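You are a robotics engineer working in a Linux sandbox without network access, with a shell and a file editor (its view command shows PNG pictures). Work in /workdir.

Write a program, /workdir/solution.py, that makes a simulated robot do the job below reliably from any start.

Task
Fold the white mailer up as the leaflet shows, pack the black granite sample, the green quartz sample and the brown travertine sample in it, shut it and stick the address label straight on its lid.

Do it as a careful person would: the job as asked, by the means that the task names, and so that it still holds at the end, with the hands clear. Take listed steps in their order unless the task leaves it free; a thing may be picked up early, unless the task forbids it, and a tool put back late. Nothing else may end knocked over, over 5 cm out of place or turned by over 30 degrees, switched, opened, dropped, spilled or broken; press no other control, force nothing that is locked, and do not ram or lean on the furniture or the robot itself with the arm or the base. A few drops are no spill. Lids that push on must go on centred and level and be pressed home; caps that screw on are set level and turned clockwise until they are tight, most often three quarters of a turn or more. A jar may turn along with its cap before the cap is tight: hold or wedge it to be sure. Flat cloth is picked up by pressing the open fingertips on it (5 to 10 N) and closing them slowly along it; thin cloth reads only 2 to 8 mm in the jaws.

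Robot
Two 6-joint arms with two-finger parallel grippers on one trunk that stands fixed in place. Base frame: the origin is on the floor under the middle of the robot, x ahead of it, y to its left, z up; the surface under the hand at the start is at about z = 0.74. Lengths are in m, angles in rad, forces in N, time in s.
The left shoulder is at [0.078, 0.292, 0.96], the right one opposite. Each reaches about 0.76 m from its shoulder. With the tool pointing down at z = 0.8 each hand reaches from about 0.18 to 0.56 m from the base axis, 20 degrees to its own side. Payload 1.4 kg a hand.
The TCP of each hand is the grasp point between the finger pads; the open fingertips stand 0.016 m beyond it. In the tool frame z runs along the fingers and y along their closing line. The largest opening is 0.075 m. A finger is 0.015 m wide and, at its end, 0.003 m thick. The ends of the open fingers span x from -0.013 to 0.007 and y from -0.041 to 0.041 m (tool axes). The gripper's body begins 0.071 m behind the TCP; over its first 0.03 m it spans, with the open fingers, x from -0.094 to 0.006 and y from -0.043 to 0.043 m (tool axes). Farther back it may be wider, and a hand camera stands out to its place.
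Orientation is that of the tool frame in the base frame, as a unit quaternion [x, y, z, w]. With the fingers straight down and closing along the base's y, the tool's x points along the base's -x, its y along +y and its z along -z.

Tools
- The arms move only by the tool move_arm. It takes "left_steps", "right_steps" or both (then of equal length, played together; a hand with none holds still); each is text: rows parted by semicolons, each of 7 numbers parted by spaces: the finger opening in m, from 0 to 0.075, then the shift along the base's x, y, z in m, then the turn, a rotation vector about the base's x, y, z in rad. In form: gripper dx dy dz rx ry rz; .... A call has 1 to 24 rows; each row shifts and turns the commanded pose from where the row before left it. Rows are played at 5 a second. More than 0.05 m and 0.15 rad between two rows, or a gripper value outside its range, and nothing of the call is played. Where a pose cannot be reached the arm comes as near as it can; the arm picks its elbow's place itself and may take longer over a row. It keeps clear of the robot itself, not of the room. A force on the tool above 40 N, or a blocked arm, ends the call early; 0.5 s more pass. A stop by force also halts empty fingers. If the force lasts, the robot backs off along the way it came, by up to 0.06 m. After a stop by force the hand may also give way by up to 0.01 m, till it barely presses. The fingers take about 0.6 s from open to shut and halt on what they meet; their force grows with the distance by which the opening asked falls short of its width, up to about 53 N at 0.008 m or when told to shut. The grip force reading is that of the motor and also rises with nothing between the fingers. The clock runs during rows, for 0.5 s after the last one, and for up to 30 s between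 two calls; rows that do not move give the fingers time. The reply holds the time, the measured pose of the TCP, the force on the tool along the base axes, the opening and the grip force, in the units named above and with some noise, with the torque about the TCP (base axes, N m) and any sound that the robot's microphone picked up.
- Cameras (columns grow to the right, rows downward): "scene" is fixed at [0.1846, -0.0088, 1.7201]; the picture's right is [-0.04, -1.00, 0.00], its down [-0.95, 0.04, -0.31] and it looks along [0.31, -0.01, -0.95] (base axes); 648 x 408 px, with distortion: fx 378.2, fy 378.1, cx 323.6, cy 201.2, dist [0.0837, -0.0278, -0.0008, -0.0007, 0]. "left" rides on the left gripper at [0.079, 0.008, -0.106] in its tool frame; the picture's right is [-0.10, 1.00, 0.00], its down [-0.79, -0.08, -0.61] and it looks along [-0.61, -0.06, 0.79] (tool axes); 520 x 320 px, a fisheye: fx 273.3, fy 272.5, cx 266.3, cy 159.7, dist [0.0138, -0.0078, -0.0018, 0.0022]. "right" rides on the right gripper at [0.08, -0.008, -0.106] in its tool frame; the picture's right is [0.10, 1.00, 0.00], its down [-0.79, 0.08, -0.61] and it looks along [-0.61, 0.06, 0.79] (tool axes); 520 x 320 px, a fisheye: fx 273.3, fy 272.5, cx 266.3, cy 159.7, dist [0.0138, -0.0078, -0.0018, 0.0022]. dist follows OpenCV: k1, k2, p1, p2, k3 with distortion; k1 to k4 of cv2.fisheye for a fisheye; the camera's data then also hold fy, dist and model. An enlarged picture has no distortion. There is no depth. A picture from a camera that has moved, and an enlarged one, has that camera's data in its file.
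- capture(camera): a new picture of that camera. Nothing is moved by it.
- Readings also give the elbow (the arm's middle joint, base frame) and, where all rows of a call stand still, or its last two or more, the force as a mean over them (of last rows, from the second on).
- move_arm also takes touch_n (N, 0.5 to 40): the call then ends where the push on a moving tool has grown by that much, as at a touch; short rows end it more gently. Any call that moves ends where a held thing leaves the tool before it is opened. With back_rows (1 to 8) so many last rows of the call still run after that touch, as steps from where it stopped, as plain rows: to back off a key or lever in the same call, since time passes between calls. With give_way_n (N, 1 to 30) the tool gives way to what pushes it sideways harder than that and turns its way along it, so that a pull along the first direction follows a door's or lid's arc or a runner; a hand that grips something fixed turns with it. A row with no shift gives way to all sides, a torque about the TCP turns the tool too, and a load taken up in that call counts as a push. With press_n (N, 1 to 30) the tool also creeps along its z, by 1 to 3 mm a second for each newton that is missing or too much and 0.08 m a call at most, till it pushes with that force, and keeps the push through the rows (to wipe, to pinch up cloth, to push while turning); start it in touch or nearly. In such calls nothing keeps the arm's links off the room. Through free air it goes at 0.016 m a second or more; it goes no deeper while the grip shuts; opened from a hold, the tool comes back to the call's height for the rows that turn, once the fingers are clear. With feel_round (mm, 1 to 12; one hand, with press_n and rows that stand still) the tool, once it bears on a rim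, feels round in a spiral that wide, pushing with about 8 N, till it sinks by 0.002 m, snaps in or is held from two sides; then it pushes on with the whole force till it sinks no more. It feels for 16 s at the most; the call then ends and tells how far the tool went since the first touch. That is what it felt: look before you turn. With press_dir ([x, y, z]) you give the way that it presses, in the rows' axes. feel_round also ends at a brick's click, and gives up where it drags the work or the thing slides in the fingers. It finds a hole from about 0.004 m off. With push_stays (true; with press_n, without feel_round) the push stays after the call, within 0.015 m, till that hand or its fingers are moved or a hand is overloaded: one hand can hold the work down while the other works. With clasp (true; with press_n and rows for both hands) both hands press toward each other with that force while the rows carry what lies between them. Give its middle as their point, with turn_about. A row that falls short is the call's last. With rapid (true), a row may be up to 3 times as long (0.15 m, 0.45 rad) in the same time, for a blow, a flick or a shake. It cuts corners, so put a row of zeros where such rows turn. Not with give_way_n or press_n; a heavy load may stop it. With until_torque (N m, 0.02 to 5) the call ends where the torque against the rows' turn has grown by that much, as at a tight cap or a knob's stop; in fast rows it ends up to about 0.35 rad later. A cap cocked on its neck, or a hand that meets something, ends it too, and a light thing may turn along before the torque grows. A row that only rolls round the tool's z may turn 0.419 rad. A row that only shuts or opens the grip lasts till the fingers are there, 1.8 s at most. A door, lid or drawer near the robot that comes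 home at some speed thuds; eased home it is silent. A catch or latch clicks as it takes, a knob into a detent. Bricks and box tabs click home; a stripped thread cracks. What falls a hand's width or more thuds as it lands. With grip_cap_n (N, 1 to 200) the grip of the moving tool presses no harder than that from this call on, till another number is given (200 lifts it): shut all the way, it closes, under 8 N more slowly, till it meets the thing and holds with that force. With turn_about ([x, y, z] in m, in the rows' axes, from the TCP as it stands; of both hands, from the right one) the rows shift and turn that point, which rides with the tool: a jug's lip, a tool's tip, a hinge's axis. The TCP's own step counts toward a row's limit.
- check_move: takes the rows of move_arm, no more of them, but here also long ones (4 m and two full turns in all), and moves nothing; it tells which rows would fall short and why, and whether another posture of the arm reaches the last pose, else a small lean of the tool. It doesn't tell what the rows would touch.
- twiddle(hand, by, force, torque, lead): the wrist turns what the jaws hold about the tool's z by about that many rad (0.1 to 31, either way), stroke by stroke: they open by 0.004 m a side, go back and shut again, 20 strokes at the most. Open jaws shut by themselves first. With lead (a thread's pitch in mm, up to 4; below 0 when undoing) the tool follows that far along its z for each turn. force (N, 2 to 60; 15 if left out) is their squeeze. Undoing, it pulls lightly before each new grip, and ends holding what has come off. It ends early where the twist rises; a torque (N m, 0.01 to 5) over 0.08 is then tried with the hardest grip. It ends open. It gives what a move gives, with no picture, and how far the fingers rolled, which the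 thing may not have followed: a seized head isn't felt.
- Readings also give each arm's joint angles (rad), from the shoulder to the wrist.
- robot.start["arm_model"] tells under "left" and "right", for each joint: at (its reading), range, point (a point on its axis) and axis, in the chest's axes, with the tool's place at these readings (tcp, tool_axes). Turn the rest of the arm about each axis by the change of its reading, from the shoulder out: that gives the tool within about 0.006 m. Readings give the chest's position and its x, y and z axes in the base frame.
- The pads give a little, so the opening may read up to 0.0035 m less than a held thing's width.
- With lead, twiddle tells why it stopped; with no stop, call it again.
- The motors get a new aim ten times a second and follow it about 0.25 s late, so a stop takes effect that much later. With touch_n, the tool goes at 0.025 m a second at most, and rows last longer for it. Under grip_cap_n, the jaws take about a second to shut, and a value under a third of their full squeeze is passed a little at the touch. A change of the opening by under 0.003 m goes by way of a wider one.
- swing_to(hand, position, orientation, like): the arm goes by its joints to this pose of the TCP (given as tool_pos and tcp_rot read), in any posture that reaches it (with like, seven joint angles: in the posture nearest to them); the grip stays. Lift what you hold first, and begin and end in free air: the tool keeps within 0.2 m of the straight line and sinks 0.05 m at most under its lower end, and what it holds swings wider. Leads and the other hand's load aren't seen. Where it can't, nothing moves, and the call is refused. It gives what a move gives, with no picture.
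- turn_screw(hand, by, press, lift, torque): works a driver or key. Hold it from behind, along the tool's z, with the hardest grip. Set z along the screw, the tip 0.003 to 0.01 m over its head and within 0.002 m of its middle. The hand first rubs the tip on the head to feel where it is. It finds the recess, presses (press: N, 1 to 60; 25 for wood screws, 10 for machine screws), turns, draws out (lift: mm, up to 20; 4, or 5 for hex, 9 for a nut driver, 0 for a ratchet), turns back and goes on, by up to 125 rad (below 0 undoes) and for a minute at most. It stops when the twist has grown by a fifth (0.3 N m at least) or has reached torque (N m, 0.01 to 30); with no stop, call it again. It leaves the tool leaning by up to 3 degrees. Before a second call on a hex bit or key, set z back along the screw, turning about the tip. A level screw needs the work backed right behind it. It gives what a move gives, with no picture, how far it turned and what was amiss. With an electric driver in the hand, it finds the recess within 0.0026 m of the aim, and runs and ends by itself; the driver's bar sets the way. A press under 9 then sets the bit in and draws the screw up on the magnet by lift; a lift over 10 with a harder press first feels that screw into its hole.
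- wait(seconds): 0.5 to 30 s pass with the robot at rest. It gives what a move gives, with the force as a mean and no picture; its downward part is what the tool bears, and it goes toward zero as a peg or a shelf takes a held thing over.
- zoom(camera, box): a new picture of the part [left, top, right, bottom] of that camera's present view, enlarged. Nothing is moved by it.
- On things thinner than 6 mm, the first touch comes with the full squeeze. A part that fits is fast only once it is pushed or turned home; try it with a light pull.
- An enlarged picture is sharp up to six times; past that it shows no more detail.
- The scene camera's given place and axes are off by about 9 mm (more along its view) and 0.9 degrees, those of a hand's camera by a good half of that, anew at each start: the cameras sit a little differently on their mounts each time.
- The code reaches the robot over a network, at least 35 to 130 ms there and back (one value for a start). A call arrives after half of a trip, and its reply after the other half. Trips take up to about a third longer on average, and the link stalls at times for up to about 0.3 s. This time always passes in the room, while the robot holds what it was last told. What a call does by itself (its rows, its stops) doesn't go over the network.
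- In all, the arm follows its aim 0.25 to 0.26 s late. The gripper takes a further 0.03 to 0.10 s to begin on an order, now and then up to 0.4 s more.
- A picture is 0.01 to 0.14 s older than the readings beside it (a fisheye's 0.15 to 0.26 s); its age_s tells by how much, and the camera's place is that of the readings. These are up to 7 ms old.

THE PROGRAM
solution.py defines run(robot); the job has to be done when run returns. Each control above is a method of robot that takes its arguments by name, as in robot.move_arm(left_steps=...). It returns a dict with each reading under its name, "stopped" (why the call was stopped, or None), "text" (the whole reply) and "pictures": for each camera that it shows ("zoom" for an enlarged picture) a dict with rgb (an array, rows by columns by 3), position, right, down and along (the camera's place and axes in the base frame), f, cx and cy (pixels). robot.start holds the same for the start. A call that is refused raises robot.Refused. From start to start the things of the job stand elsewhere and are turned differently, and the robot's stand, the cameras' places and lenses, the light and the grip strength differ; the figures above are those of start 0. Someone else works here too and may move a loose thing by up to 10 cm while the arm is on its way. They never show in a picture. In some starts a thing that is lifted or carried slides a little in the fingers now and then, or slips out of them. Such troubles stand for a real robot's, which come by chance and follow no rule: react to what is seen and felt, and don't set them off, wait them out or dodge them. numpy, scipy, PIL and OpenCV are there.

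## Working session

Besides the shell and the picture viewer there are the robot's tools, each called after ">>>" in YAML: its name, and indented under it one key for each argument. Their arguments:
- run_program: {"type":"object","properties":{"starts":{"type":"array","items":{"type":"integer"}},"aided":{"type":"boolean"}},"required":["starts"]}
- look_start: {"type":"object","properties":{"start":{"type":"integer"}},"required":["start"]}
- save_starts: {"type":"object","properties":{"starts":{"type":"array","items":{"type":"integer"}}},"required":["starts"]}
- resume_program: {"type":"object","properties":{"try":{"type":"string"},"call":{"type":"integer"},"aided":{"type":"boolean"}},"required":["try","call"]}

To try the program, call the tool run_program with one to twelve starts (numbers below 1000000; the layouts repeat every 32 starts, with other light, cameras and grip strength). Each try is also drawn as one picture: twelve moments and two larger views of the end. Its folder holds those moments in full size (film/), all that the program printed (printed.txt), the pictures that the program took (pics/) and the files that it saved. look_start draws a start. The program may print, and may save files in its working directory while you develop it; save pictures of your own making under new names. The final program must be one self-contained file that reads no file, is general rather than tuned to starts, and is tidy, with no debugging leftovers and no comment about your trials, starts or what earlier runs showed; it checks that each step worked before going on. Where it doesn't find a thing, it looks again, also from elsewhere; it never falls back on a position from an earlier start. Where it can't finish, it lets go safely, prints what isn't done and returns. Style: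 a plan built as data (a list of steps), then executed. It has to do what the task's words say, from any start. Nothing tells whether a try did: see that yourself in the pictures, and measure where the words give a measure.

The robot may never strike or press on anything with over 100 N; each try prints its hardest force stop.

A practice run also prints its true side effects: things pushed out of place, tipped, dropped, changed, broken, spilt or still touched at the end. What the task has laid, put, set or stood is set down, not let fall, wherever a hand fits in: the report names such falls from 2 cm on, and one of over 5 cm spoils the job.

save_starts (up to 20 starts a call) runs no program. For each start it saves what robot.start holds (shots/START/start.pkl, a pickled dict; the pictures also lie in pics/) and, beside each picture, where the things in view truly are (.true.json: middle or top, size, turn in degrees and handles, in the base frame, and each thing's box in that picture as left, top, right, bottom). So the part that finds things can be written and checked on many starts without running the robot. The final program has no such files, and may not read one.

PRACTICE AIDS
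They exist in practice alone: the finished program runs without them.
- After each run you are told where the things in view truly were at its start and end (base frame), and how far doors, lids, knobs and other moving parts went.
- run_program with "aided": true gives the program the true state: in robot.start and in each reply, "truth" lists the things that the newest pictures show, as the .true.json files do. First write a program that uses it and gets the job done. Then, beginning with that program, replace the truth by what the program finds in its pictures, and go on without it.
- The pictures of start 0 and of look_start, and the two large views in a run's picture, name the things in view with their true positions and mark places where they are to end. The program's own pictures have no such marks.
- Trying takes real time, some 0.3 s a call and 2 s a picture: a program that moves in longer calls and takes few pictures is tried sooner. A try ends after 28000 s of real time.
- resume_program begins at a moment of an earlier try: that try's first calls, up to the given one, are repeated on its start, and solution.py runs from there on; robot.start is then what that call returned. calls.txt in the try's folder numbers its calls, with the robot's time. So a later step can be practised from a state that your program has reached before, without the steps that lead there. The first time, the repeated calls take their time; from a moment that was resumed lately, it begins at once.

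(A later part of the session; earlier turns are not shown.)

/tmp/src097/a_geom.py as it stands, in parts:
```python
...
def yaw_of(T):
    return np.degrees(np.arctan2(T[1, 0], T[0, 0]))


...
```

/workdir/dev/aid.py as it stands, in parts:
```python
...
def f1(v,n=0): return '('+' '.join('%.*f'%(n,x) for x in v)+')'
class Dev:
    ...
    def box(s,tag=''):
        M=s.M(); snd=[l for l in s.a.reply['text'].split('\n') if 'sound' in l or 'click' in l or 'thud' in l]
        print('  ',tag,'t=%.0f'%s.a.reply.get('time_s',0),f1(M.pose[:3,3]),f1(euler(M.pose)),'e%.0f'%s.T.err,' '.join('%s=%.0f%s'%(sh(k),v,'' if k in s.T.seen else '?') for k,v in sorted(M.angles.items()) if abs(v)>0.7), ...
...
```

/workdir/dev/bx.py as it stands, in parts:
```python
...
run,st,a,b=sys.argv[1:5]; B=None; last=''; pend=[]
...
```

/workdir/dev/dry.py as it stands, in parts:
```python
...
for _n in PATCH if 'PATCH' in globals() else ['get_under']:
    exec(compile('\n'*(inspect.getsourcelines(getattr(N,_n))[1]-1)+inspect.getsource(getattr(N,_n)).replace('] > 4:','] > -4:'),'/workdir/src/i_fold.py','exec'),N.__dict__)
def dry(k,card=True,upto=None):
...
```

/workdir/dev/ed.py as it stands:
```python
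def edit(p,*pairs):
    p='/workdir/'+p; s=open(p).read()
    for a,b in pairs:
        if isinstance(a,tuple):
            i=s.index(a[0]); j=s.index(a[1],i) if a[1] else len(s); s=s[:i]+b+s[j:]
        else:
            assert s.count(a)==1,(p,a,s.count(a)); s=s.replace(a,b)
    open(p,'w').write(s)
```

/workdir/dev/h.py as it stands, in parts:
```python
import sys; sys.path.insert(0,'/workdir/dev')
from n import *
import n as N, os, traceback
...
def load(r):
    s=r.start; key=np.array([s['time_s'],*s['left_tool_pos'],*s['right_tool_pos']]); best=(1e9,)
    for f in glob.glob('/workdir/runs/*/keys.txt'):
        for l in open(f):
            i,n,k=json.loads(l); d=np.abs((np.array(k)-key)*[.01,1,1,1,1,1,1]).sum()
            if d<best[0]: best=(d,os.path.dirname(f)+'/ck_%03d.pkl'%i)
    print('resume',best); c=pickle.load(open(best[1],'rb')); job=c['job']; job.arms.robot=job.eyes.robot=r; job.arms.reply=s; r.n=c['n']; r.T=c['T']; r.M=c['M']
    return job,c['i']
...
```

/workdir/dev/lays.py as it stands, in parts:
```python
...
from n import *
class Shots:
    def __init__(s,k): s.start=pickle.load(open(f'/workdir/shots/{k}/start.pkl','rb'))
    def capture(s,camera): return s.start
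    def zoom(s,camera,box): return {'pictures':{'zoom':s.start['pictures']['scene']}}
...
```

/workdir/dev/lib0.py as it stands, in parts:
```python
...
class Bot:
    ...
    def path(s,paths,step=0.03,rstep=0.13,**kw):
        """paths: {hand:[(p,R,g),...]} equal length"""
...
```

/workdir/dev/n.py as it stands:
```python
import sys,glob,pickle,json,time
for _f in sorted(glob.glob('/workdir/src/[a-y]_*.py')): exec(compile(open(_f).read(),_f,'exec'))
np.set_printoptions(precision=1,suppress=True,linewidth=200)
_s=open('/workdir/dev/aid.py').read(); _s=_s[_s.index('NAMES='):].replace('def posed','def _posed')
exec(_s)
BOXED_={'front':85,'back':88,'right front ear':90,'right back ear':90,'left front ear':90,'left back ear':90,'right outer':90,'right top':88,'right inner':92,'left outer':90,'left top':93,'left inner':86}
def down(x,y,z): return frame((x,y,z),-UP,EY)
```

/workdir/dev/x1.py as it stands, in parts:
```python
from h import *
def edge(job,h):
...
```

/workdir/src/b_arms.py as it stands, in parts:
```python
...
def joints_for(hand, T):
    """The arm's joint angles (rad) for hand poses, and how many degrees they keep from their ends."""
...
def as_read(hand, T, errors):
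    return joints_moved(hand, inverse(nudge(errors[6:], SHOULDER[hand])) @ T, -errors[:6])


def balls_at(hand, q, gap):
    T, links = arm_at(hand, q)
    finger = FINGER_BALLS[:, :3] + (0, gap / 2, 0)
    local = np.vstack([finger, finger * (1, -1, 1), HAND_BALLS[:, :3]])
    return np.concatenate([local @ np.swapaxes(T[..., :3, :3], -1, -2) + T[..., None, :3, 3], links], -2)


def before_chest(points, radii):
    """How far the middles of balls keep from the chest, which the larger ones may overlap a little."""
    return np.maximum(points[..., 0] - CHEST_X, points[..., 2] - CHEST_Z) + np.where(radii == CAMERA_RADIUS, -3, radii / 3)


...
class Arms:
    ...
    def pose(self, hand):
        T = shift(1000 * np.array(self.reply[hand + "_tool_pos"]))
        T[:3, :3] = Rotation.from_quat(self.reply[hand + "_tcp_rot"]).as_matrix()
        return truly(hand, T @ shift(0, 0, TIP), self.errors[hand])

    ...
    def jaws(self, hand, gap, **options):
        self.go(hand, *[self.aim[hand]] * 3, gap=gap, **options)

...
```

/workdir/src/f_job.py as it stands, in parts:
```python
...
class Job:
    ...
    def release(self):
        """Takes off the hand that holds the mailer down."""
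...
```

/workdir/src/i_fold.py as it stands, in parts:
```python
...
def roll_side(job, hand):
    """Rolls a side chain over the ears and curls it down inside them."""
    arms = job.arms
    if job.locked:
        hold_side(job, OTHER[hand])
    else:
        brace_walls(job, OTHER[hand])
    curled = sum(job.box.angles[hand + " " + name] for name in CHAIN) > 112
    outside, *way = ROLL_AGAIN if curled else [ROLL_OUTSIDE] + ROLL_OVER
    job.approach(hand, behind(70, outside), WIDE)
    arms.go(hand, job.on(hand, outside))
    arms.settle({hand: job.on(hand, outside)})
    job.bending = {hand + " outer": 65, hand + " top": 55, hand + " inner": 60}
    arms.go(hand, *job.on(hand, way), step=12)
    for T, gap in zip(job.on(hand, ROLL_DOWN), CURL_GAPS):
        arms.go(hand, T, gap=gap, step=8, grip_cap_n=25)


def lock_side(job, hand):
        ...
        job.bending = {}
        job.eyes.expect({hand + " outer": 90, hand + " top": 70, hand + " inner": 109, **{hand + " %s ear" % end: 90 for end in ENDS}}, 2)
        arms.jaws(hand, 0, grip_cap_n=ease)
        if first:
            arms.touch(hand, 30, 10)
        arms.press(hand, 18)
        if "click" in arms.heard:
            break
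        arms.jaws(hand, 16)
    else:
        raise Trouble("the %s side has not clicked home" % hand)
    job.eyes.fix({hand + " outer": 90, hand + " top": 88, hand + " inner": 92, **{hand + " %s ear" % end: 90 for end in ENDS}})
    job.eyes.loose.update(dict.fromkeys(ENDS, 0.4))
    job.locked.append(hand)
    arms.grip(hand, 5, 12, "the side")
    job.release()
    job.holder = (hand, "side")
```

>>> resume_program:
  try: "097_start110"
  call: 327
  aided: true

```text
start 110: the program ran to its end; ended at 1035 s after 319 calls; force stops 0; side effects: none; picture: runs/098_start110/film.png
truly, at the start (base frame, m): white mailer middle [0.465, -0.046, 0.741], turned -112.0 degrees; black granite sample middle [0.375, 0.166, 0.748], turned 99.0 degrees; white mailer inside top [0.469, -0.047, 0.743], turned -112.0 degrees; green quartz sample middle [0.505, 0.262, 0.748], turned -99.0 degrees; brown travertine sample middle [0.616, 0.197, 0.748], turned -110.0 degrees; address label middle [0.617, -0.303, 0.8], turned -103.0 degrees; white mailer right front ear middle [0.342, -0.108, 0.741], turned to -0.0 degrees (shut 90.0, open 0.0); white mailer right outer wall middle [0.419, -0.158, 0.741], turned to -0.0 degrees (shut 90.0, open 0.0); white mailer right wall top middle [0.403, -0.196, 0.741], turned to 0.0 degrees (shut 90.0, open 0.0); white mailer right inner wall middle [0.388, -0.233, 0.741], turned to 0.0 degrees (shut 90.0, open 0.0); white mailer front wall middle [0.381, -0.011, 0.741], turned to -0.0 degrees (shut 90.0, open 0.0); white mailer right back ear middle [0.509, -0.176, 0.741], turned to 0.0 degrees (shut 90.0, open 0.0); white mailer back wall middle [0.55, -0.081, 0.741], turned to -0.0 degrees (shut 90.0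, open 0.0); white mailer left front ear middle [0.421, 0.085, 0.741], turned to -0.0 degrees (shut 90.0, open 0.0); white mailer left outer wall middle [0.511, 0.066, 0.741], turned to -0.0 degrees (shut 90.0, open 0.0); white mailer right lid wing middle [0.594, -0.207, 0.741], turned to 0.0 degrees (shut 90.0, open 0.0)
truly, at the end (base frame, m): white mailer middle [0.441, -0.059, 0.741], turned -93.0 degrees; address label middle [0.438, -0.077, 0.815], turned -94.0 degrees; white mailer right wall top middle [0.437, -0.139, 0.817], turned to 88.8 degrees (shut 90.0, open 0.0); white mailer right front ear middle [0.404, -0.137, 0.78], turned to 89.4 degrees (shut 90.0, open 0.0); white mailer right outer wall middle [0.437, -0.142, 0.779], turned to 89.6 degrees (shut 90.0, open 0.0); white mailer right inner wall middle [0.437, -0.135, 0.78], turned to 90.7 degrees (shut 90.0, open 0.0); white mailer right lid wing middle [0.446, -0.131, 0.786], turned to 89.2 degrees (shut 90.0, open 0.0); white mailer right back ear middle [0.469, -0.141, 0.779], turned to 89.5 degrees (shut 90.0, open 0.0); label feeder middle [0.651, -0.311, 0.77], turned -103.0 degrees; white mailer front wall middle [0.384, -0.056, 0.778], turned to 84.5 degrees (shut 90.0, open 0.0); white mailer tuck flap middle [0.393, -0.056, 0.778], turned to 83.0 degrees (shut 90.0, open 0.0); white mailer lid middle [0.448, -0.059, 0.814], turned to 96.1 degrees (shut 90.0, open 0.0)
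truly, parts that move: white mailer right front ear turns from 90 (shut) to 0 (open) degrees: -0 at the start, -1.8 to 135.3 on the way, 89.4 at the end; white mailer right outer wall turns from 90 (shut) to 0 (open) degrees: -0 at the start, -6.6 to 90.8 on the way, 89.6 at the end; white mailer right wall top turns from 90 (shut) to 0 (open) degrees: 0 at the start, -10.9 to 98.3 on the way, 88.8 at the end; white mailer right inner wall turns from 90 (shut) to 0 (open) degrees: 0 at the start, -11.5 to 111 on the way, 90.7 at the end; white mailer front wall turns from 90 (shut) to 0 (open) degrees: -0 at the start, -0 to 132.2 on the way, 84.5 at the end; white mailer right back ear turns from 90 (shut) to 0 (open) degrees: 0 at the start, -1.5 to 144.2 on the way, 89.5 at the end; white mailer back wall turns from 90 (shut) to 0 (open) degrees: -0 at the start, -0.7 to 127.4 on the way, 86.4 at the end; white mailer left front ear turns from 90 (shut) to 0 (open) degrees: -0 at the start, -0 to 156.8 on the way, 89.4 at the end
```

```bash
cd /workdir; python3 dev/bx.py 098 110 338 352 | cut -c1-330; grep -c SHORT runs/098_start110/log.txt; grep -E 'SHORT|TROUBLE' runs/098_start110/log.txt | cut -c1-300 | tail -20
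```

```text
338 L(-66 -8 28) d(3 5 3 3) F(3 2 1) g32.2 | front=85 back=86 flap=2 LO=89 LT=95 LI=59 LBE=89 LFE=89 RO=90 RT=91 RI=90 RBE=90 RFE=90 P=382 -45 742 -87 0 0
339 L(-71 -8 26) d(1 4 3 2) F(0 1 4) g23.5 | LI=69
340     SHORT left hand out of reach, approached as far as the arm can: row 3 (row 3: the arm would meet the other arm; short by 0.003 m and 0.035 rad)
340 L(-70 -6 24) d(0 0 0 0) F(1 2 0) g23.7 |
341     SHORT left hand out of reach, approached as far as the arm can: row 1 (row 1: the arm would meet the other arm; short by 0.008 m and 0.07 rad)
341 L(-69 -9 24) d(0 0 0 0) F(-4 -2 4) g19.3 | LT=83 LI=85
342 L(-71 -9 24) d(0 0 0 0) F(-4 -1 2) g17.9 | LT=78 LI=91
343 L(-74 -6 26) d(-4 1 0 1) F(2 1 -1) g29.7 | LT=71 LI=94
344     SHORT left hand out of reach, approached as far as the arm can: row 2 (row 2: the arm would meet the other arm; short by 0.005 m and 0.035 rad)
344 L(-72 -5 24) d(0 0 0 0) F(2 1 0) g29.4 | LI=92
345     SHORT left hand out of reach, approached as far as the arm can: row 1 (row 1: the arm would meet the other arm; short by 0.006 m and 0.035 rad)
345 L(-72 -5 24) d(0 0 0 0) F(2 1 -1) g29.7 |
346     SHORT left hand out of reach, approached as far as the arm can: row 1 (row 1: the arm would meet the other arm; short by 0.005 m and 0.035 rad)
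346 L(-72 -5 24) d(0 0 0 0) F(1 2 0) g29.7 | LT=73
347 L(-76 -6 24) d(-3 0 0 1) F(2 1 0) g8.5 | LT=69 LI=111 P=384 -45 742 -87 0 0
348 L(-76 -6 24) d(-4 0 0 1) F(2 1 0) g8.5 |
349 L(-76 -6 24) d(-4 0 0 1) F(-1 -2 0) g9.2 |
350     SHORT left hand out of reach, approached as far as the arm can: row 1 (row 1: the arm would meet the other arm; short by 0.015 m and 0.0 rad)
350 L(-76 -6 24) d(0 0 0 0) F(-1 -1 0) g9.2 |
351     SHORT left hand out of reach, approached as far as the arm can: row 1 (row 1: the arm would meet the robot's body; short by 0.0 m and 0.0 rad)
351 L(-76 -6 24) d(0 0 0 0) F(-1 -1 -1) g9.2 |
352 L(-73 -5 24) d(2 1 0 0) F(1 1 0) g16.1 | LT=72 LI=102
9
[340 593s]     SHORT left hand out of reach, approached as far as the arm can: row 3 (row 3: the arm would meet the other arm; short by 0.003 m and 0.035 rad)
[341 594s]     SHORT left hand out of reach, approached as far as the arm can: row 1 (row 1: the arm would meet the other arm; short by 0.008 m and 0.07 rad)
[344 598s]     SHORT left hand out of reach, approached as far as the arm can: row 2 (row 2: the arm would meet the other arm; short by 0.005 m and 0.035 rad)
[345 599s]     SHORT left hand out of reach, approached as far as the arm can: row 1 (row 1: the arm would meet the other arm; short by 0.006 m and 0.035 rad)
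[346 600s]     SHORT left hand out of reach, approached as far as the arm can: row 1 (row 1: the arm would meet the other arm; short by 0.005 m and 0.035 rad)
[350 604s]     SHORT left hand out of reach, approached as far as the arm can: row 1 (row 1: the arm would meet the other arm; short by 0.015 m and 0.0 rad)
[351 605s]     SHORT left hand out of reach, approached as far as the arm can: row 1 (row 1: the arm would meet the robot's body; short by 0.0 m and 0.0 rad)
[355 610s]     SHORT left hand out of reach, approached as far as the arm can: row 1 (row 1: the arm would meet the robot's body; short by 0.0 m and 0.0 rad)
[359 615s]     SHORT left hand out of reach, approached as far as the arm can: row 1 (row 1: the arm would meet the robot's body; short by 0.0 m and 0.0 rad)
```

```bash
cd /workdir; python3 dev/bx.py 098 110 352 368 | cut -c1-200; cd dev; cat > /tmp/q.py <<'E'
from n import *
import re
for st in (96,97,99,100,102,103,104,107,108,109,110):
    c=pickle.load(open(f'/workdir/runs/097_start{st}/ck_070.pkl' if st!=110 else '/workdir/runs/098_start110/ck_070.pkl','rb')); j=c['job']; a=j.arms
    B={}
    for h in SIDE:
        T=as_read(h,j.on(h,SIDE_SEAT if h==L else up(-15,SIDE_SEAT)),a.errors[h]); B[h]=balls_at(h,joints_for(h,T)[0],10)
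    D=np.linalg.norm(B[L][:,None]-B[R],axis=2)-RADII-RADII[:,None]; i,k=np.unravel_index(D.argmin(),D.shape)
    ch=before_chest(B[L],RADII)-RADII
    print(st,f1([*j.box.pose[:2,3],yaw_of(j.box.pose)]),'gap %.0f'%D.min(),i,k,f1(B[L][i]),f1(B[R][k]),'chest %.0f'%ch.min(),ch.argmin(),f1(B[L][ch.argmin()]), f1(a.errors[L][3:6]),f1(a.errors[R][3:6]))
print(len(RADII))
E
python3 - <<'E'
import sys; sys.path.insert(0,'/workdir/dev')
import __main__
exec(open('/tmp/q.py').read().replace('from n import *','from h import *'))
E
```

```text
352 L(-73 -5 24) d(2 1 0 0) F(1 1 0) g16.1 | front=85 back=86 flap=2 LO=90 LT=72 LI=102 LBE=89 LFE=89 RO=90 RT=91 RI=90 RBE=90 RFE=90 P=384 -44 742 -87 0 0
353 L(-76 -5 24) d(0 0 0 0) F(1 1 0) g8.5 | LT=69 LI=111
354 L(-76 -5 24) d(0 1 0 0) F(2 1 2) g9.2 |
355     SHORT left hand out of reach, approached as far as the arm can: row 1 (row 1: the arm would meet the robot's body; short by 0.0 m and 0.0 rad)
355 L(-77 -5 22) d(0 0 0 0) F(1 0 6) g9.4 | LT=74 LI=107
356 L(-74 -5 18) d(2 0 -4 0) F(0 0 0) g17 | LI=105
357 L(-75 -5 18) d(1 0 -4 0) F(0 1 0) g8.5 |
358 L(-76 -4 18) d(0 0 -4 0) F(1 2 1) g9.2 |
359     SHORT left hand out of reach, approached as far as the arm can: row 1 (row 1: the arm would meet the robot's body; short by 0.0 m and 0.0 rad)
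359 L(-76 -4 18) d(0 0 0 0) F(1 0 5) g9.2 |
360 L(-76 -5 18) d(1 0 -1 0) F(-1 0 0) g16.1 |
361 L(-76 -5 16) d(0 0 -2 0) F(3 1 3) g8.5 | LT=76
362 L(-76 -5 16) d(0 0 -2 0) F(2 1 3) g9.2 |
363     heard: click, click
363 L(-78 -3 8) d(0 2 -11 1) F(-4 -5 18) g9.2 | LT=81 LI=100
364 L(-78 -3 8) d(0 0 0 0) F(-1 -2 20) g8.5 |
365 R(79 -5 12) d(-2 3 2 1) F(1 0 2) g33.6 |
366 R(80 -30 118) d(0 2 2 0) F(0 0 -2) g33.6 |
367 == 70 pack_stone black granite sample cpu2 wall1009
368 L(-67 -3 8) d(9 1 0 2) F(0 -2 14) g33.6 | LT=91 LI=89 P=384 -44 747 -88 -0 -4
96 (400 -79 -91) gap 57 32 32 (362 -19 964) (373 -145 950) chest 63 28 (256 8 834) (0 -1 0) (-1 -3 -0)
97 (422 -49 -85) gap 51 32 32 (383 2 968) (406 -116 952) chest 85 28 (278 10 836) (2 0 2) (1 0 1)
99 (405 -49 -92) gap 53 32 32 (385 6 965) (383 -116 951) chest 83 28 (276 38 834) (0 0 -3) (1 -2 0)
100 (376 119 -90) gap 43 32 32 (361 182 967) (348 71 948) chest 55 28 (248 193 833) (0 -0 1) (1 2 3)
102 (370 200 -87) gap 58 31 32 (326 277 939) (330 149 948) chest 38 28 (231 275 836) (-6 0 -1) (1 1 -4)
103 (386 -152 -92) gap 48 32 32 (370 -94 961) (366 -212 955) chest 68 28 (261 -60 837) (-2 0 -1) (1 2 -1)
104 (419 37 -88) gap 49 32 32 (395 96 967) (389 -22 959) chest 92 28 (285 114 833) (0 -1 -2) (4 -1 -3)
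107 (401 64 -83) gap 58 32 32 (375 128 965) (387 2 952) chest 68 28 (261 131 835) (0 2 -0) (1 -1 -1)
108 (399 -61 -92) gap 41 32 32 (371 -10 966) (371 -120 951) chest 74 28 (267 17 833) (1 -1 1) (1 1 4)
109 (382 166 -94) gap 72 32 32 (367 253 971) (363 115 943) chest 62 28 (255 254 834) (2 1 3) (-1 -3 -1)
110 (374 -48 -88) gap 37 32 32 (352 7 962) (345 -100 960) chest 49 28 (242 26 835) (-0 0 1) (5 1 4)
43
```

```bash
cd /workdir; python3 - <<'E'
import sys; sys.path.insert(0,'dev')
from ed import edit
edit('src/i_fold.py',('''            break
        arms.jaws(hand, 16)
''','''            break
        if job.locked:
            job.release()
        arms.jaws(hand, 16)
'''))
E
cd dev; cat dry.py | head -60; timeout 500 python3 dry.py n 6 2>&1 | tail -8
```

```text
from lays import *
import n as N, traceback, inspect
PROF=np.array([[0,-6,2.5],[10,-17,5],[20,-27,7],[35,-42,13],[50,-62,21],[58,-88,25],[70,-94,28]],float)
def _fp():
    out=[]
    for d in np.arange(0,70.1,3.5):
        xb=np.interp(d,PROF[:,0],PROF[:,1]); t=np.interp(d,PROF[:,0],PROF[:,2])
        for x in np.linspace(xb,6,max(2,int((6-xb)/6)+1)): out+=[[x,0,-d],[x,t,-d]]
    return np.array(out)
def _bx(x,y,z,step=8):
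    P=np.stack(np.meshgrid(*[np.linspace(*r,max(2,int((r[1]-r[0])/step)+1)) for r in (x,y,z)]),-1).reshape(-1,3)
    return P[np.any([np.isclose(P[:,i],r[0])|np.isclose(P[:,i],r[1]) for i,r in enumerate((x,y,z))],0)]
FP=_fp(); BODY=np.vstack([_bx((-94,6),(-43,43),(-117,-87)),_bx((-14,80),(-13,13),(-140,-130)),_bx((72,100),(-21,21),(-144,-118))])
def hpts(g): f=FP+[0,g/2,0]; return np.vstack([f,f*[1,-1,1],BODY])
def card_clear(box,P,skip=()):
    best=(99,'',0)
    for n,p in PANELS.items():
        if n in skip: continue
        Q=apply(inverse(box.panel(n)),P); c=np.array(p[3],float); s=np.roll(c,-1,0)-c; nr=np.c_[s[:,1],-s[:,0]]/np.linalg.norm(s,axis=1)[:,None]
        d=np.hypot(np.maximum((Q[:,:2]@nr.T-(c*nr).sum(1)).max(1),0),np.maximum(np.abs(Q[:,2])-1.5,0)); i=d.argmin()
        if d[i]<best[0]: best=(d[i],sh(n),i)
    return best
def path_clear(box,poses,g,skip=(),n=8):
    H=hpts(g); best=(99,'',[0])
    for A,B in zip(poses,poses[1:] if len(poses)>1 else poses):
        for t in np.linspace(0,1,n):
            d,w,i=card_clear(box,apply(blend(A,B,t),H),skip)
            if d<best[0]: best=(d,w,H[i])
    return best
class Fake:
    Refused=RuntimeError
    def __init__(s,job): s.job=job; s.T={h:REST[h]@shift(0,0,-TIP) for h in SIDE}; s.g={h:75. for h in SIDE}; s.t=0; s.rec=[]; s.n=0
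    def rep(s,stop=None):
        d={'stopped':stop,'text':'click','time_s':s.t}
        for h in SIDE: d.update({h+'_tool_pos':s.T[h][:3,3]/1000,h+'_tcp_rot':Rotation.from_matrix(s.T[h][:3,:3]).as_quat(),h+'_opening':max(s.g[h],2.2)/1000,h+'_wrist_force':[0,0,0]})
        return d
    def wait(s,seconds): s.t+=seconds; return s.rep()
    def move_arm(s,**k):
        rows={h:np.array([[float(x) for x in r.split()] for r in k[h+'_steps'].split(';')]) for h in SIDE if h+'_steps' in k}; job=s.job; s.n+=1
        fr=[f for f in inspect.stack(0) if '/src/' in f.filename and not f.filename.endswith(('b_arms.py','f_job.py'))]
        via='travel' if any(f.function=='travel' for f in inspect.stack(0)) else ''
        where='%s:%d'%(fr[0].function,fr[0].lineno) if fr else 'x'; n=len(next(iter(rows.values()))); s.t+=n*.2+.6
        if 'touch_n' in k:
            for h in rows: rows[h]=rows[h][:1].copy(); rows[h][0,1:4]=unit(rows[h][0,1:4])*(.007 if 'side' in where else .022 if 'pick' in where else .012)
            n=1
        res={h:dict(spare=99,card=(99,''),thing=99,arm=99,chest=99) for h in rows}; tree=cKDTree(job.table.points())
        for i in range(n):
            for h in rows:
                r=rows[h][i]; assert np.linalg.norm(r[1:4])<=.05 and np.linalg.norm(r[4:])<=.15 and 0<=r[0]<=.075,(where,r)
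                s.g[h]=r[0]*1000; s.T[h]=nudge(np.r_[r[1:4]*1000,np.degrees(r[4:])],s.T[h][:3,3])@s.T[h]
            B={h:balls_at(h,joints_for(h,s.T[h]@shift(0,0,TIP))[0],s.g[h]) for h in SIDE}
            for h in rows:
                T=s.T[h]@shift(0,0,TIP); R_=res[h]; P=apply(T,hpts(s.g[h]))
                R_['spare']=min(R_['spare'],joints_for(h,T)[1]); R_['card']=min(R_['card'],card_clear(job.box,P)[:2]) if s.card and not job.arms.carrying else R_['card']
                R_['thing']=min(R_['thing'],tree.query(P[::3])[0].min(),(tree.query(B[h][-14:])[0]-RADII[-14:]).min()); R_['chest']=min(R_['chest'],np.maximum(P[:,0]-CHEST_X,P[:,2]-CHEST_Z).min())
                R_['arm']=min(R_['arm'],(np.linalg.norm(B[L][:,None]-B[R],axis=-1)-RADII-RADII[:,None]).min())
        for h in rows: s.rec.append((s.step,where+via[:1],h,res[h]))
        return s.rep('touch' if 'touch_n' in k else None)
def _look(s,*h,**k): s.box=s.box.at(lying(*s.box.pose[:2,3],yaw_of(s.box.pose))); s.changed={}; s.support=1; return True
Eyes.look=_look; Table.see_stone=lambda *a:True; Table.see_label=lambda *a:True; Table.label_gone=lambda *a:False; Table.label_turn=lambda *a:0; Table.find_stones=lambda *a:True
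    job=layout(k); r=Fake(job); r.card=card; job.arms.robot=job.eyes.robot=r; bad=None
  File "/workdir/dev/lays.py", line 8, in layout
    r=Shots(k); job=Job(r); e=job.eyes; T={t['name']:t for t in json.load(open(f'/workdir/shots/{k}/pics/000_scene.true.json'))['things']}
                    ~~~^^^
  File "/workdir/src/f_job.py", line 20, in __init__
    self.troubles = (Trouble, robot.Refused, ValueError, LookupError, cv2.error)
                              ^^^^^^^^^^^^^
AttributeError: 'Shots' object has no attribute 'Refused'
```

```bash
cd /workdir/dev; grep -n "class Shots" -A2 *.py | head; sed -i 's/^class Shots:/class Shots:\n    Refused=RuntimeError/' $(grep -l '^class Shots:' *.py); timeout 550 python3 dry.py n 6 1 2>&1 | tail -12 | cut -c1-260; ls ../shots | tr '\n' ' '
```

```text
lays.py:3:class Shots:
lays.py-4-    def __init__(s,k): s.start=pickle.load(open(f'/workdir/shots/{k}/start.pkl','rb'))
lays.py-5-    def capture(s,camera): return s.start
--
vt.py:3:class Shots:
vt.py-4-    def __init__(s,k): s.start=pickle.load(open(f'/workdir/shots/{k}/start.pkl','rb'))
vt.py-5-    def capture(s,camera): return s.start
== 6 l l calls 406 t 796 cpu 29 
   51 rollside:332R=thing4 rollside:333R=thing4
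   104 foldflap:107L=arm10 foldflap:107R=arm10
== 1 l r calls 375 t 743 cpu 23 
   50 raiseside:259R=arm11
   90 pickstone:62L=spare-1 pickstone:63L=spare-0 pickstone:64L=spare0 pickstone:69L=spare0 pickstone:70L=spare0 pickstone:72L=spare-1 pickstone:52tL=spare2 packstone:199tL=spare-2
   104 foldflap:107L=arm10 foldflap:107R=arm10
   111 laylabel:195tL=spare3 laylabel:201L=spare1
   112 beardown:12L=spare1 beardown:13L=spare1 beardown:14L=spare3 beardown:15L=spare3 smoothlabel:211L=spare1
0 1 10 11 12 13 14 15 2 3 4 5 6 7 8 9 
```

>>> run_program:
  starts: [16,17,18,19,20,21,22,23,24,25,26,27]
  aided: true

```text
start 16: the program ran to its end; ended at 446 s after 265 calls; force stops 0; side effects: none; picture: runs/099_start16/film.png
truly, at the start (base frame, m): white mailer middle [0.381, 0.069, 0.741], turned -132.0 degrees; black granite sample middle [0.296, 0.322, 0.748], turned -125.0 degrees; white mailer inside top [0.383, 0.066, 0.743], turned -132.0 degrees; green quartz sample middle [0.404, 0.341, 0.748], turned 33.0 degrees; brown travertine sample middle [0.498, 0.314, 0.748], turned -80.0 degrees; address label middle [0.457, -0.216, 0.8], turned -90.0 degrees; white mailer right wall top middle [0.273, -0.052, 0.741], turned to 0.0 degrees (shut 90.0, open 0.0); white mailer right outer wall middle [0.3, -0.022, 0.741], turned to -0.0 degrees (shut 90.0, open 0.0); white mailer right inner wall middle [0.246, -0.082, 0.741], turned to 0.0 degrees (shut 90.0, open 0.0); white mailer left front ear middle [0.383, 0.206, 0.741], turned to -0.0 degrees (shut 90.0, open 0.0); white mailer right front ear middle [0.244, 0.051, 0.741], turned to -0.0 degrees (shut 90.0, open 0.0); white mailer right back ear middle [0.378, -0.069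, 0.741], turned to 0.0 degrees (shut 90.0, open 0.0); white mailer left wall top middle [0.488, 0.189, 0.741], turned to 0.0 degrees (shut 90.0, open 0.0); white mailer left outer wall middle [0.461, 0.159, 0.741], turned to -0.0 degrees (shut 90.0, open 0.0); white mailer front wall middle [0.313, 0.129, 0.741], turned to 0.0 degrees (shut 90.0, open 0.0); white mailer left inner wall middle [0.515, 0.219, 0.741], turned to 0.0 degrees (shut 90.0, open 0.0)
truly, at the end (base frame, m): white mailer middle [0.386, 0.084, 0.829], turned -84.0 degrees; black granite sample middle [0.241, -0.266, 0.748], turned 109.0 degrees; white mailer inside top [0.39, 0.083, 0.83], turned -84.0 degrees; green quartz sample middle [0.627, 0.38, 0.748], turned 98.0 degrees; brown travertine sample middle [0.577, 0.308, 0.748], turned -88.0 degrees; address label middle [0.457, -0.216, 0.8], turned -90.0 degrees; white mailer left inner wall middle [0.372, 0.225, 0.973], turned to 4.4 degrees (shut 90.0, open 0.0); white mailer left wall top middle [0.374, 0.197, 0.943], turned to -1.3 degrees (shut 90.0, open 0.0); white mailer left outer wall middle [0.377, 0.168, 0.915], turned to -1.9 degrees (shut 90.0, open 0.0); white mailer left front ear middle [0.32, 0.124, 0.928], turned to -0.7 degrees (shut 90.0, open 0.0); white mailer left back ear middle [0.449, 0.139, 0.927], turned to -1.4 degrees (shut 90.0, open 0.0); label feeder middle [0.492, -0.216, 0.77], turned -90.0 degrees; white mailer right inner wall middle [0.38, 0.14, 0.743], turned to -1.2 degrees (shut 90.0, open 0.0); white mailer front wall middle [0.327, 0.051, 0.854], turned to 78.6 degrees (shut 90.0, open 0.0); white mailer right wall top middle [0.384, 0.1, 0.744], turned to -16.4 degrees (shut 90.0, open 0.0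); white mailer left lid wing middle [0.49, 0.079, 0.982], turned to 0.1 degrees (shut 90.0, open 0.0)
truly, parts that move: white mailer right wall top turns from 90 (shut) to 0 (open) degrees: 0 at the start, -39.6 to 1.2 on the way, -16.4 at the end; white mailer right outer wall turns from 90 (shut) to 0 (open) degrees: -0 at the start, -135.2 to 0.2 on the way, -114.7 at the end; white mailer right inner wall turns from 90 (shut) to 0 (open) degrees: 0 at the start, -13.6 to 0.2 on the way, -1.2 at the end; white mailer left front ear turns from 90 (shut) to 0 (open) degrees: -0 at the start, -0.7 to -0 on the way, -0.7 at the end; white mailer right front ear turns from 90 (shut) to 0 (open) degrees: -0 at the start, -0.7 to 0.7 on the way, -0.7 at the end; white mailer right back ear turns from 90 (shut) to 0 (open) degrees: 0 at the start, 0 to 0.1 on the way, 0.1 at the end; white mailer left wall top turns from 90 (shut) to 0 (open) degrees: 0 at the start, -14.6 to 14.4 on the way, -1.3 at the end; white mailer left outer wall turns from 90 (shut) to 0 (open) degrees: -0 at the start, -8.7 to 8 on the way, -1.9 at the end

start 17: the program ran to its end; ended at 1141 s after 740 calls; force stops 0; side effects: sample label is still touched; picture: runs/099_start17/film.png
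truly, at the start (base frame, m): white mailer middle [0.358, -0.058, 0.741], turned -114.0 degrees; black granite sample middle [0.27, 0.217, 0.748], turned 46.0 degrees; white mailer inside top [0.362, -0.06, 0.743], turned -114.0 degrees; green quartz sample middle [0.472, 0.201, 0.748], turned -125.0 degrees; brown travertine sample middle [0.622, 0.114, 0.748], turned 18.0 degrees; address label middle [0.549, -0.371, 0.8], turned -80.0 degrees; white mailer left front ear middle [0.317, 0.073, 0.741], turned to -0.0 degrees (shut 90.0, open 0.0); white mailer right outer wall middle [0.31, -0.169, 0.741], turned to -0.0 degrees (shut 90.0, open 0.0); white mailer left outer wall middle [0.406, 0.053, 0.741], turned to -0.0 degrees (shut 90.0, open 0.0); white mailer left wall top middle [0.423, 0.09, 0.741], turned to 0.0 degrees (shut 90.0, open 0.0); white mailer right wall top middle [0.294, -0.206, 0.741], turned to 0.0 degrees (shut 90.0, open 0.0); white mailer left inner wall middle [0.439, 0.127, 0.741], turned to 0.0 degrees (shut 90.0, open 0.0); white mailer right front ear middle [0.234, -0.117, 0.741], turned to -0.0 degrees (shut 90.0, open 0.0); white mailer front wall middle [0.275, -0.022, 0.741], turned to -0.0 degrees (shut 90.0, open 0.0); white mailer right inner wall middle [0.278, -0.243, 0.741], turned to 0.0 degrees (shut 90.0, open 0.0); white mailer right back ear middle [0.399, -0.189, 0.741], turned to 0.0 degrees (shut 90.0, open 0.0)
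truly, at the end (base frame, m): white mailer middle [0.435, -0.064, 0.741], turned -96.0 degrees; address label middle [0.278, -0.448, 0.889], turned 30.0 degrees; white mailer right wall top middle [0.428, -0.144, 0.817], turned to 89.7 degrees (shut 90.0, open 0.0); label feeder middle [0.584, -0.365, 0.77], turned -80.0 degrees; white mailer right front ear middle [0.395, -0.14, 0.78], turned to 89.4 degrees (shut 90.0, open 0.0); white mailer right outer wall middle [0.427, -0.147, 0.779], turned to 89.6 degrees (shut 90.0, open 0.0); white mailer right inner wall middle [0.428, -0.14, 0.78], turned to 89.9 degrees (shut 90.0, open 0.0); white mailer right lid wing middle [0.438, -0.137, 0.786], turned to 89.1 degrees (shut 90.0, open 0.0); white mailer right back ear middle [0.46, -0.147, 0.779], turned to 89.4 degrees (shut 90.0, open 0.0); white mailer front wall middle [0.378, -0.058, 0.778], turned to 84.9 degrees (shut 90.0, open 0.0); white mailer tuck flap middle [0.388, -0.059, 0.778], turned to 82.0 degrees (shut 90.0, open 0.0); white mailer lid middle [0.443, -0.065, 0.814], turned to 97.0 degrees (shut 90.0, open 0.0)
truly, parts that move: white mailer left front ear turns from 90 (shut) to 0 (open) degrees: -0 at the start, -0 to 153.7 on the way, 89.5 at the end; white mailer right outer wall turns from 90 (shut) to 0 (open) degrees: -0 at the start, -0 to 90.6 on the way, 89.6 at the end; white mailer left outer wall turns from 90 (shut) to 0 (open) degrees: -0 at the start, -6.8 to 90.3 on the way, 89.6 at the end; white mailer left wall top turns from 90 (shut) to 0 (open) degrees: 0 at the start, -11.4 to 97.4 on the way, 80.8 at the end; white mailer right wall top turns from 90 (shut) to 0 (open) degrees: 0 at the start, 0 to 98.2 on the way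, 89.7 at the end; white mailer left inner wall turns from 90 (shut) to 0 (open) degrees: 0 at the start, -11.9 to 111 on the way, 98.6 at the end; white mailer right front ear turns from 90 (shut) to 0 (open) degrees: -0 at the start, -0 to 139.9 on the way, 89.4 at the end; white mailer front wall turns from 90 (shut) to 0 (open) degrees: -0 at the start, -0.1 to 132.6 on the way, 84.9 at the end

start 18: the program ran to its end; ended at 1022 s after 636 calls; force stops 0; side effects: none; picture: runs/099_start18/film.png
truly, at the start (base frame, m): white mailer middle [0.391, 0.032, 0.741], turned -102.0 degrees; black granite sample middle [0.327, 0.311, 0.748], turned 115.0 degrees; white mailer inside top [0.395, 0.031, 0.743], turned -102.0 degrees; green quartz sample middle [0.541, 0.268, 0.748], turned -73.0 degrees; brown travertine sample middle [0.279, 0.231, 0.748], turned -77.0 degrees; address label middle [0.521, -0.267, 0.8], turned -89.0 degrees; white mailer right front ear middle [0.281, -0.051, 0.741], turned to -0.0 degrees (shut 90.0, open 0.0); white mailer right outer wall middle [0.366, -0.086, 0.741], turned to -0.0 degrees (shut 90.0, open 0.0); white mailer front wall middle [0.302, 0.051, 0.741], turned to -0.0 degrees (shut 90.0, open 0.0); white mailer right wall top middle [0.357, -0.126, 0.741], turned to 0.0 degrees (shut 90.0, open 0.0); white mailer right inner wall middle [0.349, -0.166, 0.741], turned to 0.0 degrees (shut 90.0, open 0.0); white mailer right back ear middle [0.457, -0.088, 0.741], turned to 0.0 degrees (shut 90.0, open 0.0); white mailer left front ear middle [0.324, 0.153, 0.741], turned to -0.0 degrees (shut 90.0, open 0.0); white mailer back wall middle [0.48, 0.013, 0.741], turned to -0.0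 degrees (shut 90.0, open 0.0); white mailer left inner wall middle [0.432, 0.23, 0.741], turned to 0.0 degrees (shut 90.0, open 0.0); white mailer left wall top middle [0.424, 0.191, 0.741], turned to 0.0 degrees (shut 90.0, open 0.0)
truly, at the end (base frame, m): white mailer middle [0.437, 0.063, 0.741], turned -82.0 degrees; address label middle [0.437, 0.042, 0.816], turned -82.0 degrees; white mailer left wall top middle [0.426, 0.142, 0.816], turned to 90.9 degrees (shut 90.0, open 0.0); white mailer left front ear middle [0.392, 0.138, 0.78], turned to 89.4 degrees (shut 90.0, open 0.0); label feeder middle [0.556, -0.267, 0.77], turned -89.0 degrees; white mailer left outer wall middle [0.425, 0.146, 0.779], turned to 89.6 degrees (shut 90.0, open 0.0); white mailer left inner wall middle [0.426, 0.139, 0.779], turned to 88.6 degrees (shut 90.0, open 0.0); white mailer left lid wing middle [0.436, 0.136, 0.786], turned to 89.2 degrees (shut 90.0, open 0.0); white mailer left back ear middle [0.458, 0.147, 0.779], turned to 89.4 degrees (shut 90.0, open 0.0); white mailer lid middle [0.444, 0.064, 0.814], turned to 97.2 degrees (shut 90.0, open 0.0); white mailer front wall middle [0.379, 0.055, 0.778], turned to 84.2 degrees (shut 90.0, open 0.0); white mailer tuck flap middle [0.389, 0.056, 0.778], turned to 81.8 degrees (shut 90.0, open 0.0)
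truly, parts that move: white mailer right front ear turns from 90 (shut) to 0 (open) degrees: -0 at the start, -0 to 137.8 on the way, 89.4 at the end; white mailer right outer wall turns from 90 (shut) to 0 (open) degrees: -0 at the start, -7.4 to 91.5 on the way, 89.6 at the end; white mailer front wall turns from 90 (shut) to 0 (open) degrees: -0 at the start, -0 to 132.7 on the way, 84.2 at the end; white mailer right wall top turns from 90 (shut) to 0 (open) degrees: 0 at the start, -11.4 to 98 on the way, 84.2 at the end; white mailer right inner wall turns from 90 (shut) to 0 (open) degrees: 0 at the start, -11.8 to 111.2 on the way, 95.3 at the end; white mailer right back ear turns from 90 (shut) to 0 (open) degrees: 0 at the start, -1.4 to 136.6 on the way, 89.4 at the end; white mailer left front ear turns from 90 (shut) to 0 (open) degrees: -0 at the start, -0 to 153.2 on the way, 89.4 at the end; white mailer back wall turns from 90 (shut) to 0 (open) degrees: -0 at the start, -0.6 to 126.2 on the way, 85.3 at the end

start 19: the program ran to its end; ended at 994 s after 613 calls; force stops 0; side effects: none; picture: runs/099_start19/film.png
truly, at the start (base frame, m): white mailer middle [0.395, -0.112, 0.741], turned -105.0 degrees; black granite sample middle [0.556, 0.1, 0.748], turned 138.0 degrees; white mailer inside top [0.399, -0.113, 0.743], turned -105.0 degrees; green quartz sample middle [0.29, 0.147, 0.748], turned -131.0 degrees; brown travertine sample middle [0.641, 0.156, 0.748], turned -16.0 degrees; address label middle [0.482, -0.391, 0.8], turned -58.0 degrees; white mailer right front ear middle [0.281, -0.188, 0.741], turned to -0.0 degrees (shut 90.0, open 0.0); white mailer front wall middle [0.307, -0.088,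 0.741], turned to -0.0 degrees (shut 90.0, open 0.0); white mailer right outer wall middle [0.363, -0.229, 0.741], turned to -0.0 degrees (shut 90.0, open 0.0); white mailer right wall top middle [0.353, -0.268, 0.741], turned to 0.0 degrees (shut 90.0, open 0.0); white mailer left front ear middle [0.336, 0.012, 0.741], turned to -0.0 degrees (shut 90.0, open 0.0); white mailer right inner wall middle [0.342, -0.307, 0.741], turned to 0.0 degrees (shut 90.0, open 0.0); white mailer right back ear middle [0.455, -0.236, 0.741], turned to 0.0 degrees (shut 90.0, open 0.0); white mailer back wall middle [0.484, -0.136, 0.741], turned to -0.0 degrees (shut 90.0, open 0.0); white mailer left outer wall middle [0.427, 0.005, 0.741], turned to -0.0 degrees (shut 90.0, open 0.0); white mailer left wall top middle [0.438, 0.044, 0.741], turned to 0.0 degrees (shut 90.0, open 0.0)
truly, at the end (base frame, m): white mailer middle [0.433, -0.059, 0.741], turned -88.0 degrees; address label middle [0.43, -0.08, 0.816], turned -88.0 degrees; label feeder middle [0.512, -0.372, 0.77], turned -58.0 degrees; white mailer right wall top middle [0.436, -0.139, 0.817], turned to 86.2 degrees (shut 90.0, open 0.0); white mailer right front ear middle [0.402, -0.14, 0.78], turned to 89.4 degrees (shut 90.0, open 0.0); white mailer right outer wall middle [0.436, -0.143, 0.779], turned to 89.6 degrees (shut 90.0, open 0.0); white mailer right inner wall middle [0.436, -0.135, 0.78], turned to 93.3 degrees (shut 90.0, open 0.0); white mailer right lid wing middle [0.441, -0.131, 0.786], turned to 89.2 degrees (shut 90.0, open 0.0); white mailer right back ear middle [0.467, -0.138, 0.778], turned to 89.5 degrees (shut 90.0, open 0.0); white mailer front wall middle [0.375, -0.061, 0.778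], turned to 83.4 degrees (shut 90.0, open 0.0); white mailer tuck flap middle [0.383, -0.061, 0.778], turned to 85.3 degrees (shut 90.0, open 0.0); white mailer lid middle [0.436, -0.059, 0.814], turned to 94.0 degrees (shut 90.0, open 0.0)
truly, parts that move: white mailer right front ear turns from 90 (shut) to 0 (open) degrees: -0 at the start, -0 to 136.7 on the way, 89.4 at the end; white mailer front wall turns from 90 (shut) to 0 (open) degrees: -0 at the start, -0.1 to 132 on the way, 83.4 at the end; white mailer right outer wall turns from 90 (shut) to 0 (open) degrees: -0 at the start, -0 to 91.6 on the way, 89.6 at the end; white mailer right wall top turns from 90 (shut) to 0 (open) degrees: 0 at the start, 0 to 90 on the way, 86.2 at the end; white mailer left front ear turns from 90 (shut) to 0 (open) degrees: -0 at the start, -0 to 155.5 on the way, 89.4 at the end; white mailer right inner wall turns from 90 (shut) to 0 (open) degrees: 0 at the start, 0 to 111 on the way, 93.3 at the end; white mailer right back ear turns from 90 (shut) to 0 (open) degrees: 0 at the start, 0 to 136.4 on the way, 89.5 at the end; white mailer back wall turns from 90 (shut) to 0 (open) degrees: -0 at the start, -0.7 to 127.1 on the way, 88.6 at the end

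start 20: the program ran to its end; ended at 157 s after 95 calls; force stops 0; side effects: none; picture: runs/099_start20/film.png
truly, at the start (base frame, m): white mailer middle [0.386, -0.01, 0.741], turned -100.0 degrees; black granite sample middle [0.259, 0.16, 0.748], turned 62.0 degrees; white mailer inside top [0.389, -0.01, 0.743], turned -100.0 degrees; green quartz sample middle [0.568, 0.147, 0.748], turned -62.0 degrees; brown travertine sample middle [0.297, 0.248, 0.748], turned 48.0 degrees; address label middle [0.489, -0.304, 0.8], turned -119.0 degrees; white mailer right front ear middle [0.279, -0.097, 0.741], turned to -0.0 degrees (shut 90.0, open 0.0); white mailer front wall middle [0.296, 0.005, 0.741], turned to -0.0 degrees (shut 90.0, open 0.0); white mailer right outer wall middle [0.365, -0.129, 0.741], turned to -0.0 degrees (shut 90.0, open 0.0); white mailer right wall top middle [0.358, -0.169, 0.741], turned to 0.0 degrees (shut 90.0, open 0.0); white mailer right inner wall middle [0.352, -0.209, 0.741], turned to 0.0 degrees (shut 90.0, open 0.0); white mailer right back ear middle [0.457, -0.127, 0.741], turned to 0.0 degrees (shut 90.0, open 0.0); white mailer left front ear middle [0.314, 0.108, 0.741], turned to -0.0 degrees (shut 90.0, open 0.0); white mailer back wall middle [0.476, -0.025, 0.741], turned to -0.0 degrees (shut 90.0, open 0.0); white mailer left outer wall middle [0.406, 0.109, 0.741], turned to -0.0 degrees (shut 90.0, open 0.0); white mailer left wall top middle [0.413, 0.15, 0.741], turned to 0.0 degrees (shut 90.0, open 0.0)
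truly, at the end (base frame, m): white mailer middle [0.386, -0.01, 0.741], turned -100.0 degrees; black granite sample middle [0.259, 0.16, 0.748], turned 62.0 degrees; white mailer inside top [0.389, -0.01, 0.743], turned -100.0 degrees; green quartz sample middle [0.568, 0.147, 0.748], turned -62.0 degrees; brown travertine sample middle [0.297, 0.248, 0.748], turned 48.0 degrees; address label middle [0.489, -0.304, 0.8], turned -119.0 degrees; white mailer left front ear middle [0.314, 0.108, 0.741], turned to -0.0 degrees (shut 90.0, open 0.0); white mailer left wall top middle [0.413, 0.15, 0.741], turned to 0.0 degrees (shut 90.0, open 0.0); white mailer left outer wall middle [0.406, 0.109, 0.741], turned to -0.0 degrees (shut 90.0, open 0.0); white mailer front wall middle [0.296, 0.005, 0.741], turned to -0.0 degrees (shut 90.0, open 0.0); white mailer left inner wall middle [0.419, 0.189, 0.741], turned to 0.0 degrees (shut 90.0, open 0.0); white mailer left back ear middle [0.492, 0.078, 0.741], turned to 0.0 degrees (shut 90.0, open 0.0); white mailer right front ear middle [0.279, -0.097, 0.741], turned to -0.0 degrees (shut 90.0, open 0.0); white mailer back wall middle [0.476, -0.025, 0.741], turned to -0.0 degrees (shut 90.0, open 0.0); white mailer right outer wall middle [0.365, -0.129, 0.741], turned to -0.0 degrees (shut 90.0, open 0.0); white mailer left lid wing middle [0.58, 0.058, 0.741], turned to 0.0 degrees (shut 90.0, open 0.0)
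truly, parts that move: white mailer right front ear turns from 90 (shut) to 0 (open) degrees: -0 at the start, -0 to -0 on the way, -0 at the end; white mailer front wall turns from 90 (shut) to 0 (open) degrees: -0 at the start, -0 to -0 on the way, -0 at the end; white mailer right outer wall turns from 90 (shut) to 0 (open) degrees: -0 at the start, -0 to -0 on the way, -0 at the end; white mailer right wall top turns from 90 (shut) to 0 (open) degrees: 0 at the start, 0 to 0 on the way, 0 at the end; white mailer right inner wall turns from 90 (shut) to 0 (open) degrees: 0 at the start, 0 to 0 on the way, 0 at the end; white mailer right back ear turns from 90 (shut) to 0 (open) degrees: 0 at the start, 0 to 0 on the way, 0 at the end; white mailer left front ear turns from 90 (shut) to 0 (open) degrees: -0 at the start, -0 to -0 on the way, -0 at the end; white mailer back wall turns from 90 (shut) to 0 (open) degrees: -0 at the start, -0 to -0 on the way, -0 at the end

start 21: the program ran to its end; ended at 723 s after 439 calls; force stops 0; side effects: none; picture: runs/099_start21/film.png
truly, at the start (base frame, m): white mailer middle [0.364, 0.072, 0.741], turned -107.0 degrees; black granite sample middle [0.421, 0.36, 0.748], turned -171.0 degrees; white mailer inside top [0.368, 0.071, 0.743], turned -107.0 degrees; green quartz sample middle [0.577, 0.276, 0.748], turned 5.0 degrees; brown travertine sample middle [0.531, 0.36, 0.748], turned 132.0 degrees; address label middle [0.491, -0.204, 0.8], turned -75.0 degrees; white mailer right inner wall middle [0.307, -0.122, 0.741], turned to 0.0 degrees (shut 90.0, open 0.0); label feeder middle [0.525, -0.195, 0.77], turned -75.0 degrees; white mailer right wall top middle [0.318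, -0.083, 0.741], turned to 0.0 degrees (shut 90.0, open 0.0); white mailer left inner wall middle [0.421, 0.266, 0.741], turned to 0.0 degrees (shut 90.0, open 0.0); white mailer right outer wall middle [0.33, -0.044, 0.741], turned to -0.0 degrees (shut 90.0, open 0.0); white mailer right back ear middle [0.421, -0.053, 0.741], turned to 0.0 degrees (shut 90.0, open 0.0); white mailer left front ear middle [0.307, 0.197, 0.741], turned to -0.0 degrees (shut 90.0, open 0.0); white mailer left wall top middle [0.41, 0.227, 0.741], turned to 0.0 degrees (shut 90.0, open 0.0); white mailer right lid wing middle [0.509, -0.075, 0.741], turned to 0.0 degrees (shut 90.0, open 0.0); white mailer right front ear middle [0.248, -0.002, 0.741], turned to -0.0 degrees (shut 90.0, open 0.0)
truly, at the end (base frame, m): white mailer middle [0.387, 0.144, 0.741], turned -86.0 degrees; black granite sample middle [0.622, 0.353, 0.748], turned 94.0 degrees; white mailer inside top [0.391, 0.144, 0.743], turned -86.0 degrees; green quartz sample middle [0.577, 0.276, 0.748], turned 5.0 degrees; brown travertine sample middle [0.645, 0.223, 0.748], turned 81.0 degrees; address label middle [0.491, -0.204, 0.8], turned -75.0 degrees; white mailer left lid wing middle [0.442, 0.248, 0.868], turned to -0.5 degrees (shut 90.0, open 0.0); white mailer left wall top middle [0.381, 0.224, 0.817], turned to 89.9 degrees (shut 90.0, open 0.0); white mailer left front ear middle [0.349, 0.222, 0.779], turned to 89.4 degrees (shut 90.0, open 0.0); white mailer left outer wall middle [0.381, 0.228, 0.779], turned to 89.6 degrees (shut 90.0, open 0.0); white mailer left inner wall middle [0.382, 0.22, 0.78], turned to 89.6 degrees (shut 90.0, open 0.0); white mailer left back ear middle [0.414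, 0.227, 0.779], turned to 89.5 degrees (shut 90.0, open 0.0); white mailer tuck flap middle [0.455, 0.149, 0.955], turned to 1.0 degrees (shut 90.0, open 0.0); white mailer lid middle [0.45, 0.149, 0.869], turned to 0.1 degrees (shut 90.0, open 0.0); white mailer front wall middle [0.331, 0.14, 0.779], turned to 85.5 degrees (shut 90.0, open 0.0); white mailer back wall middle [0.444, 0.148, 0.779], turned to 86.1 degrees (shut 90.0, open 0.0)
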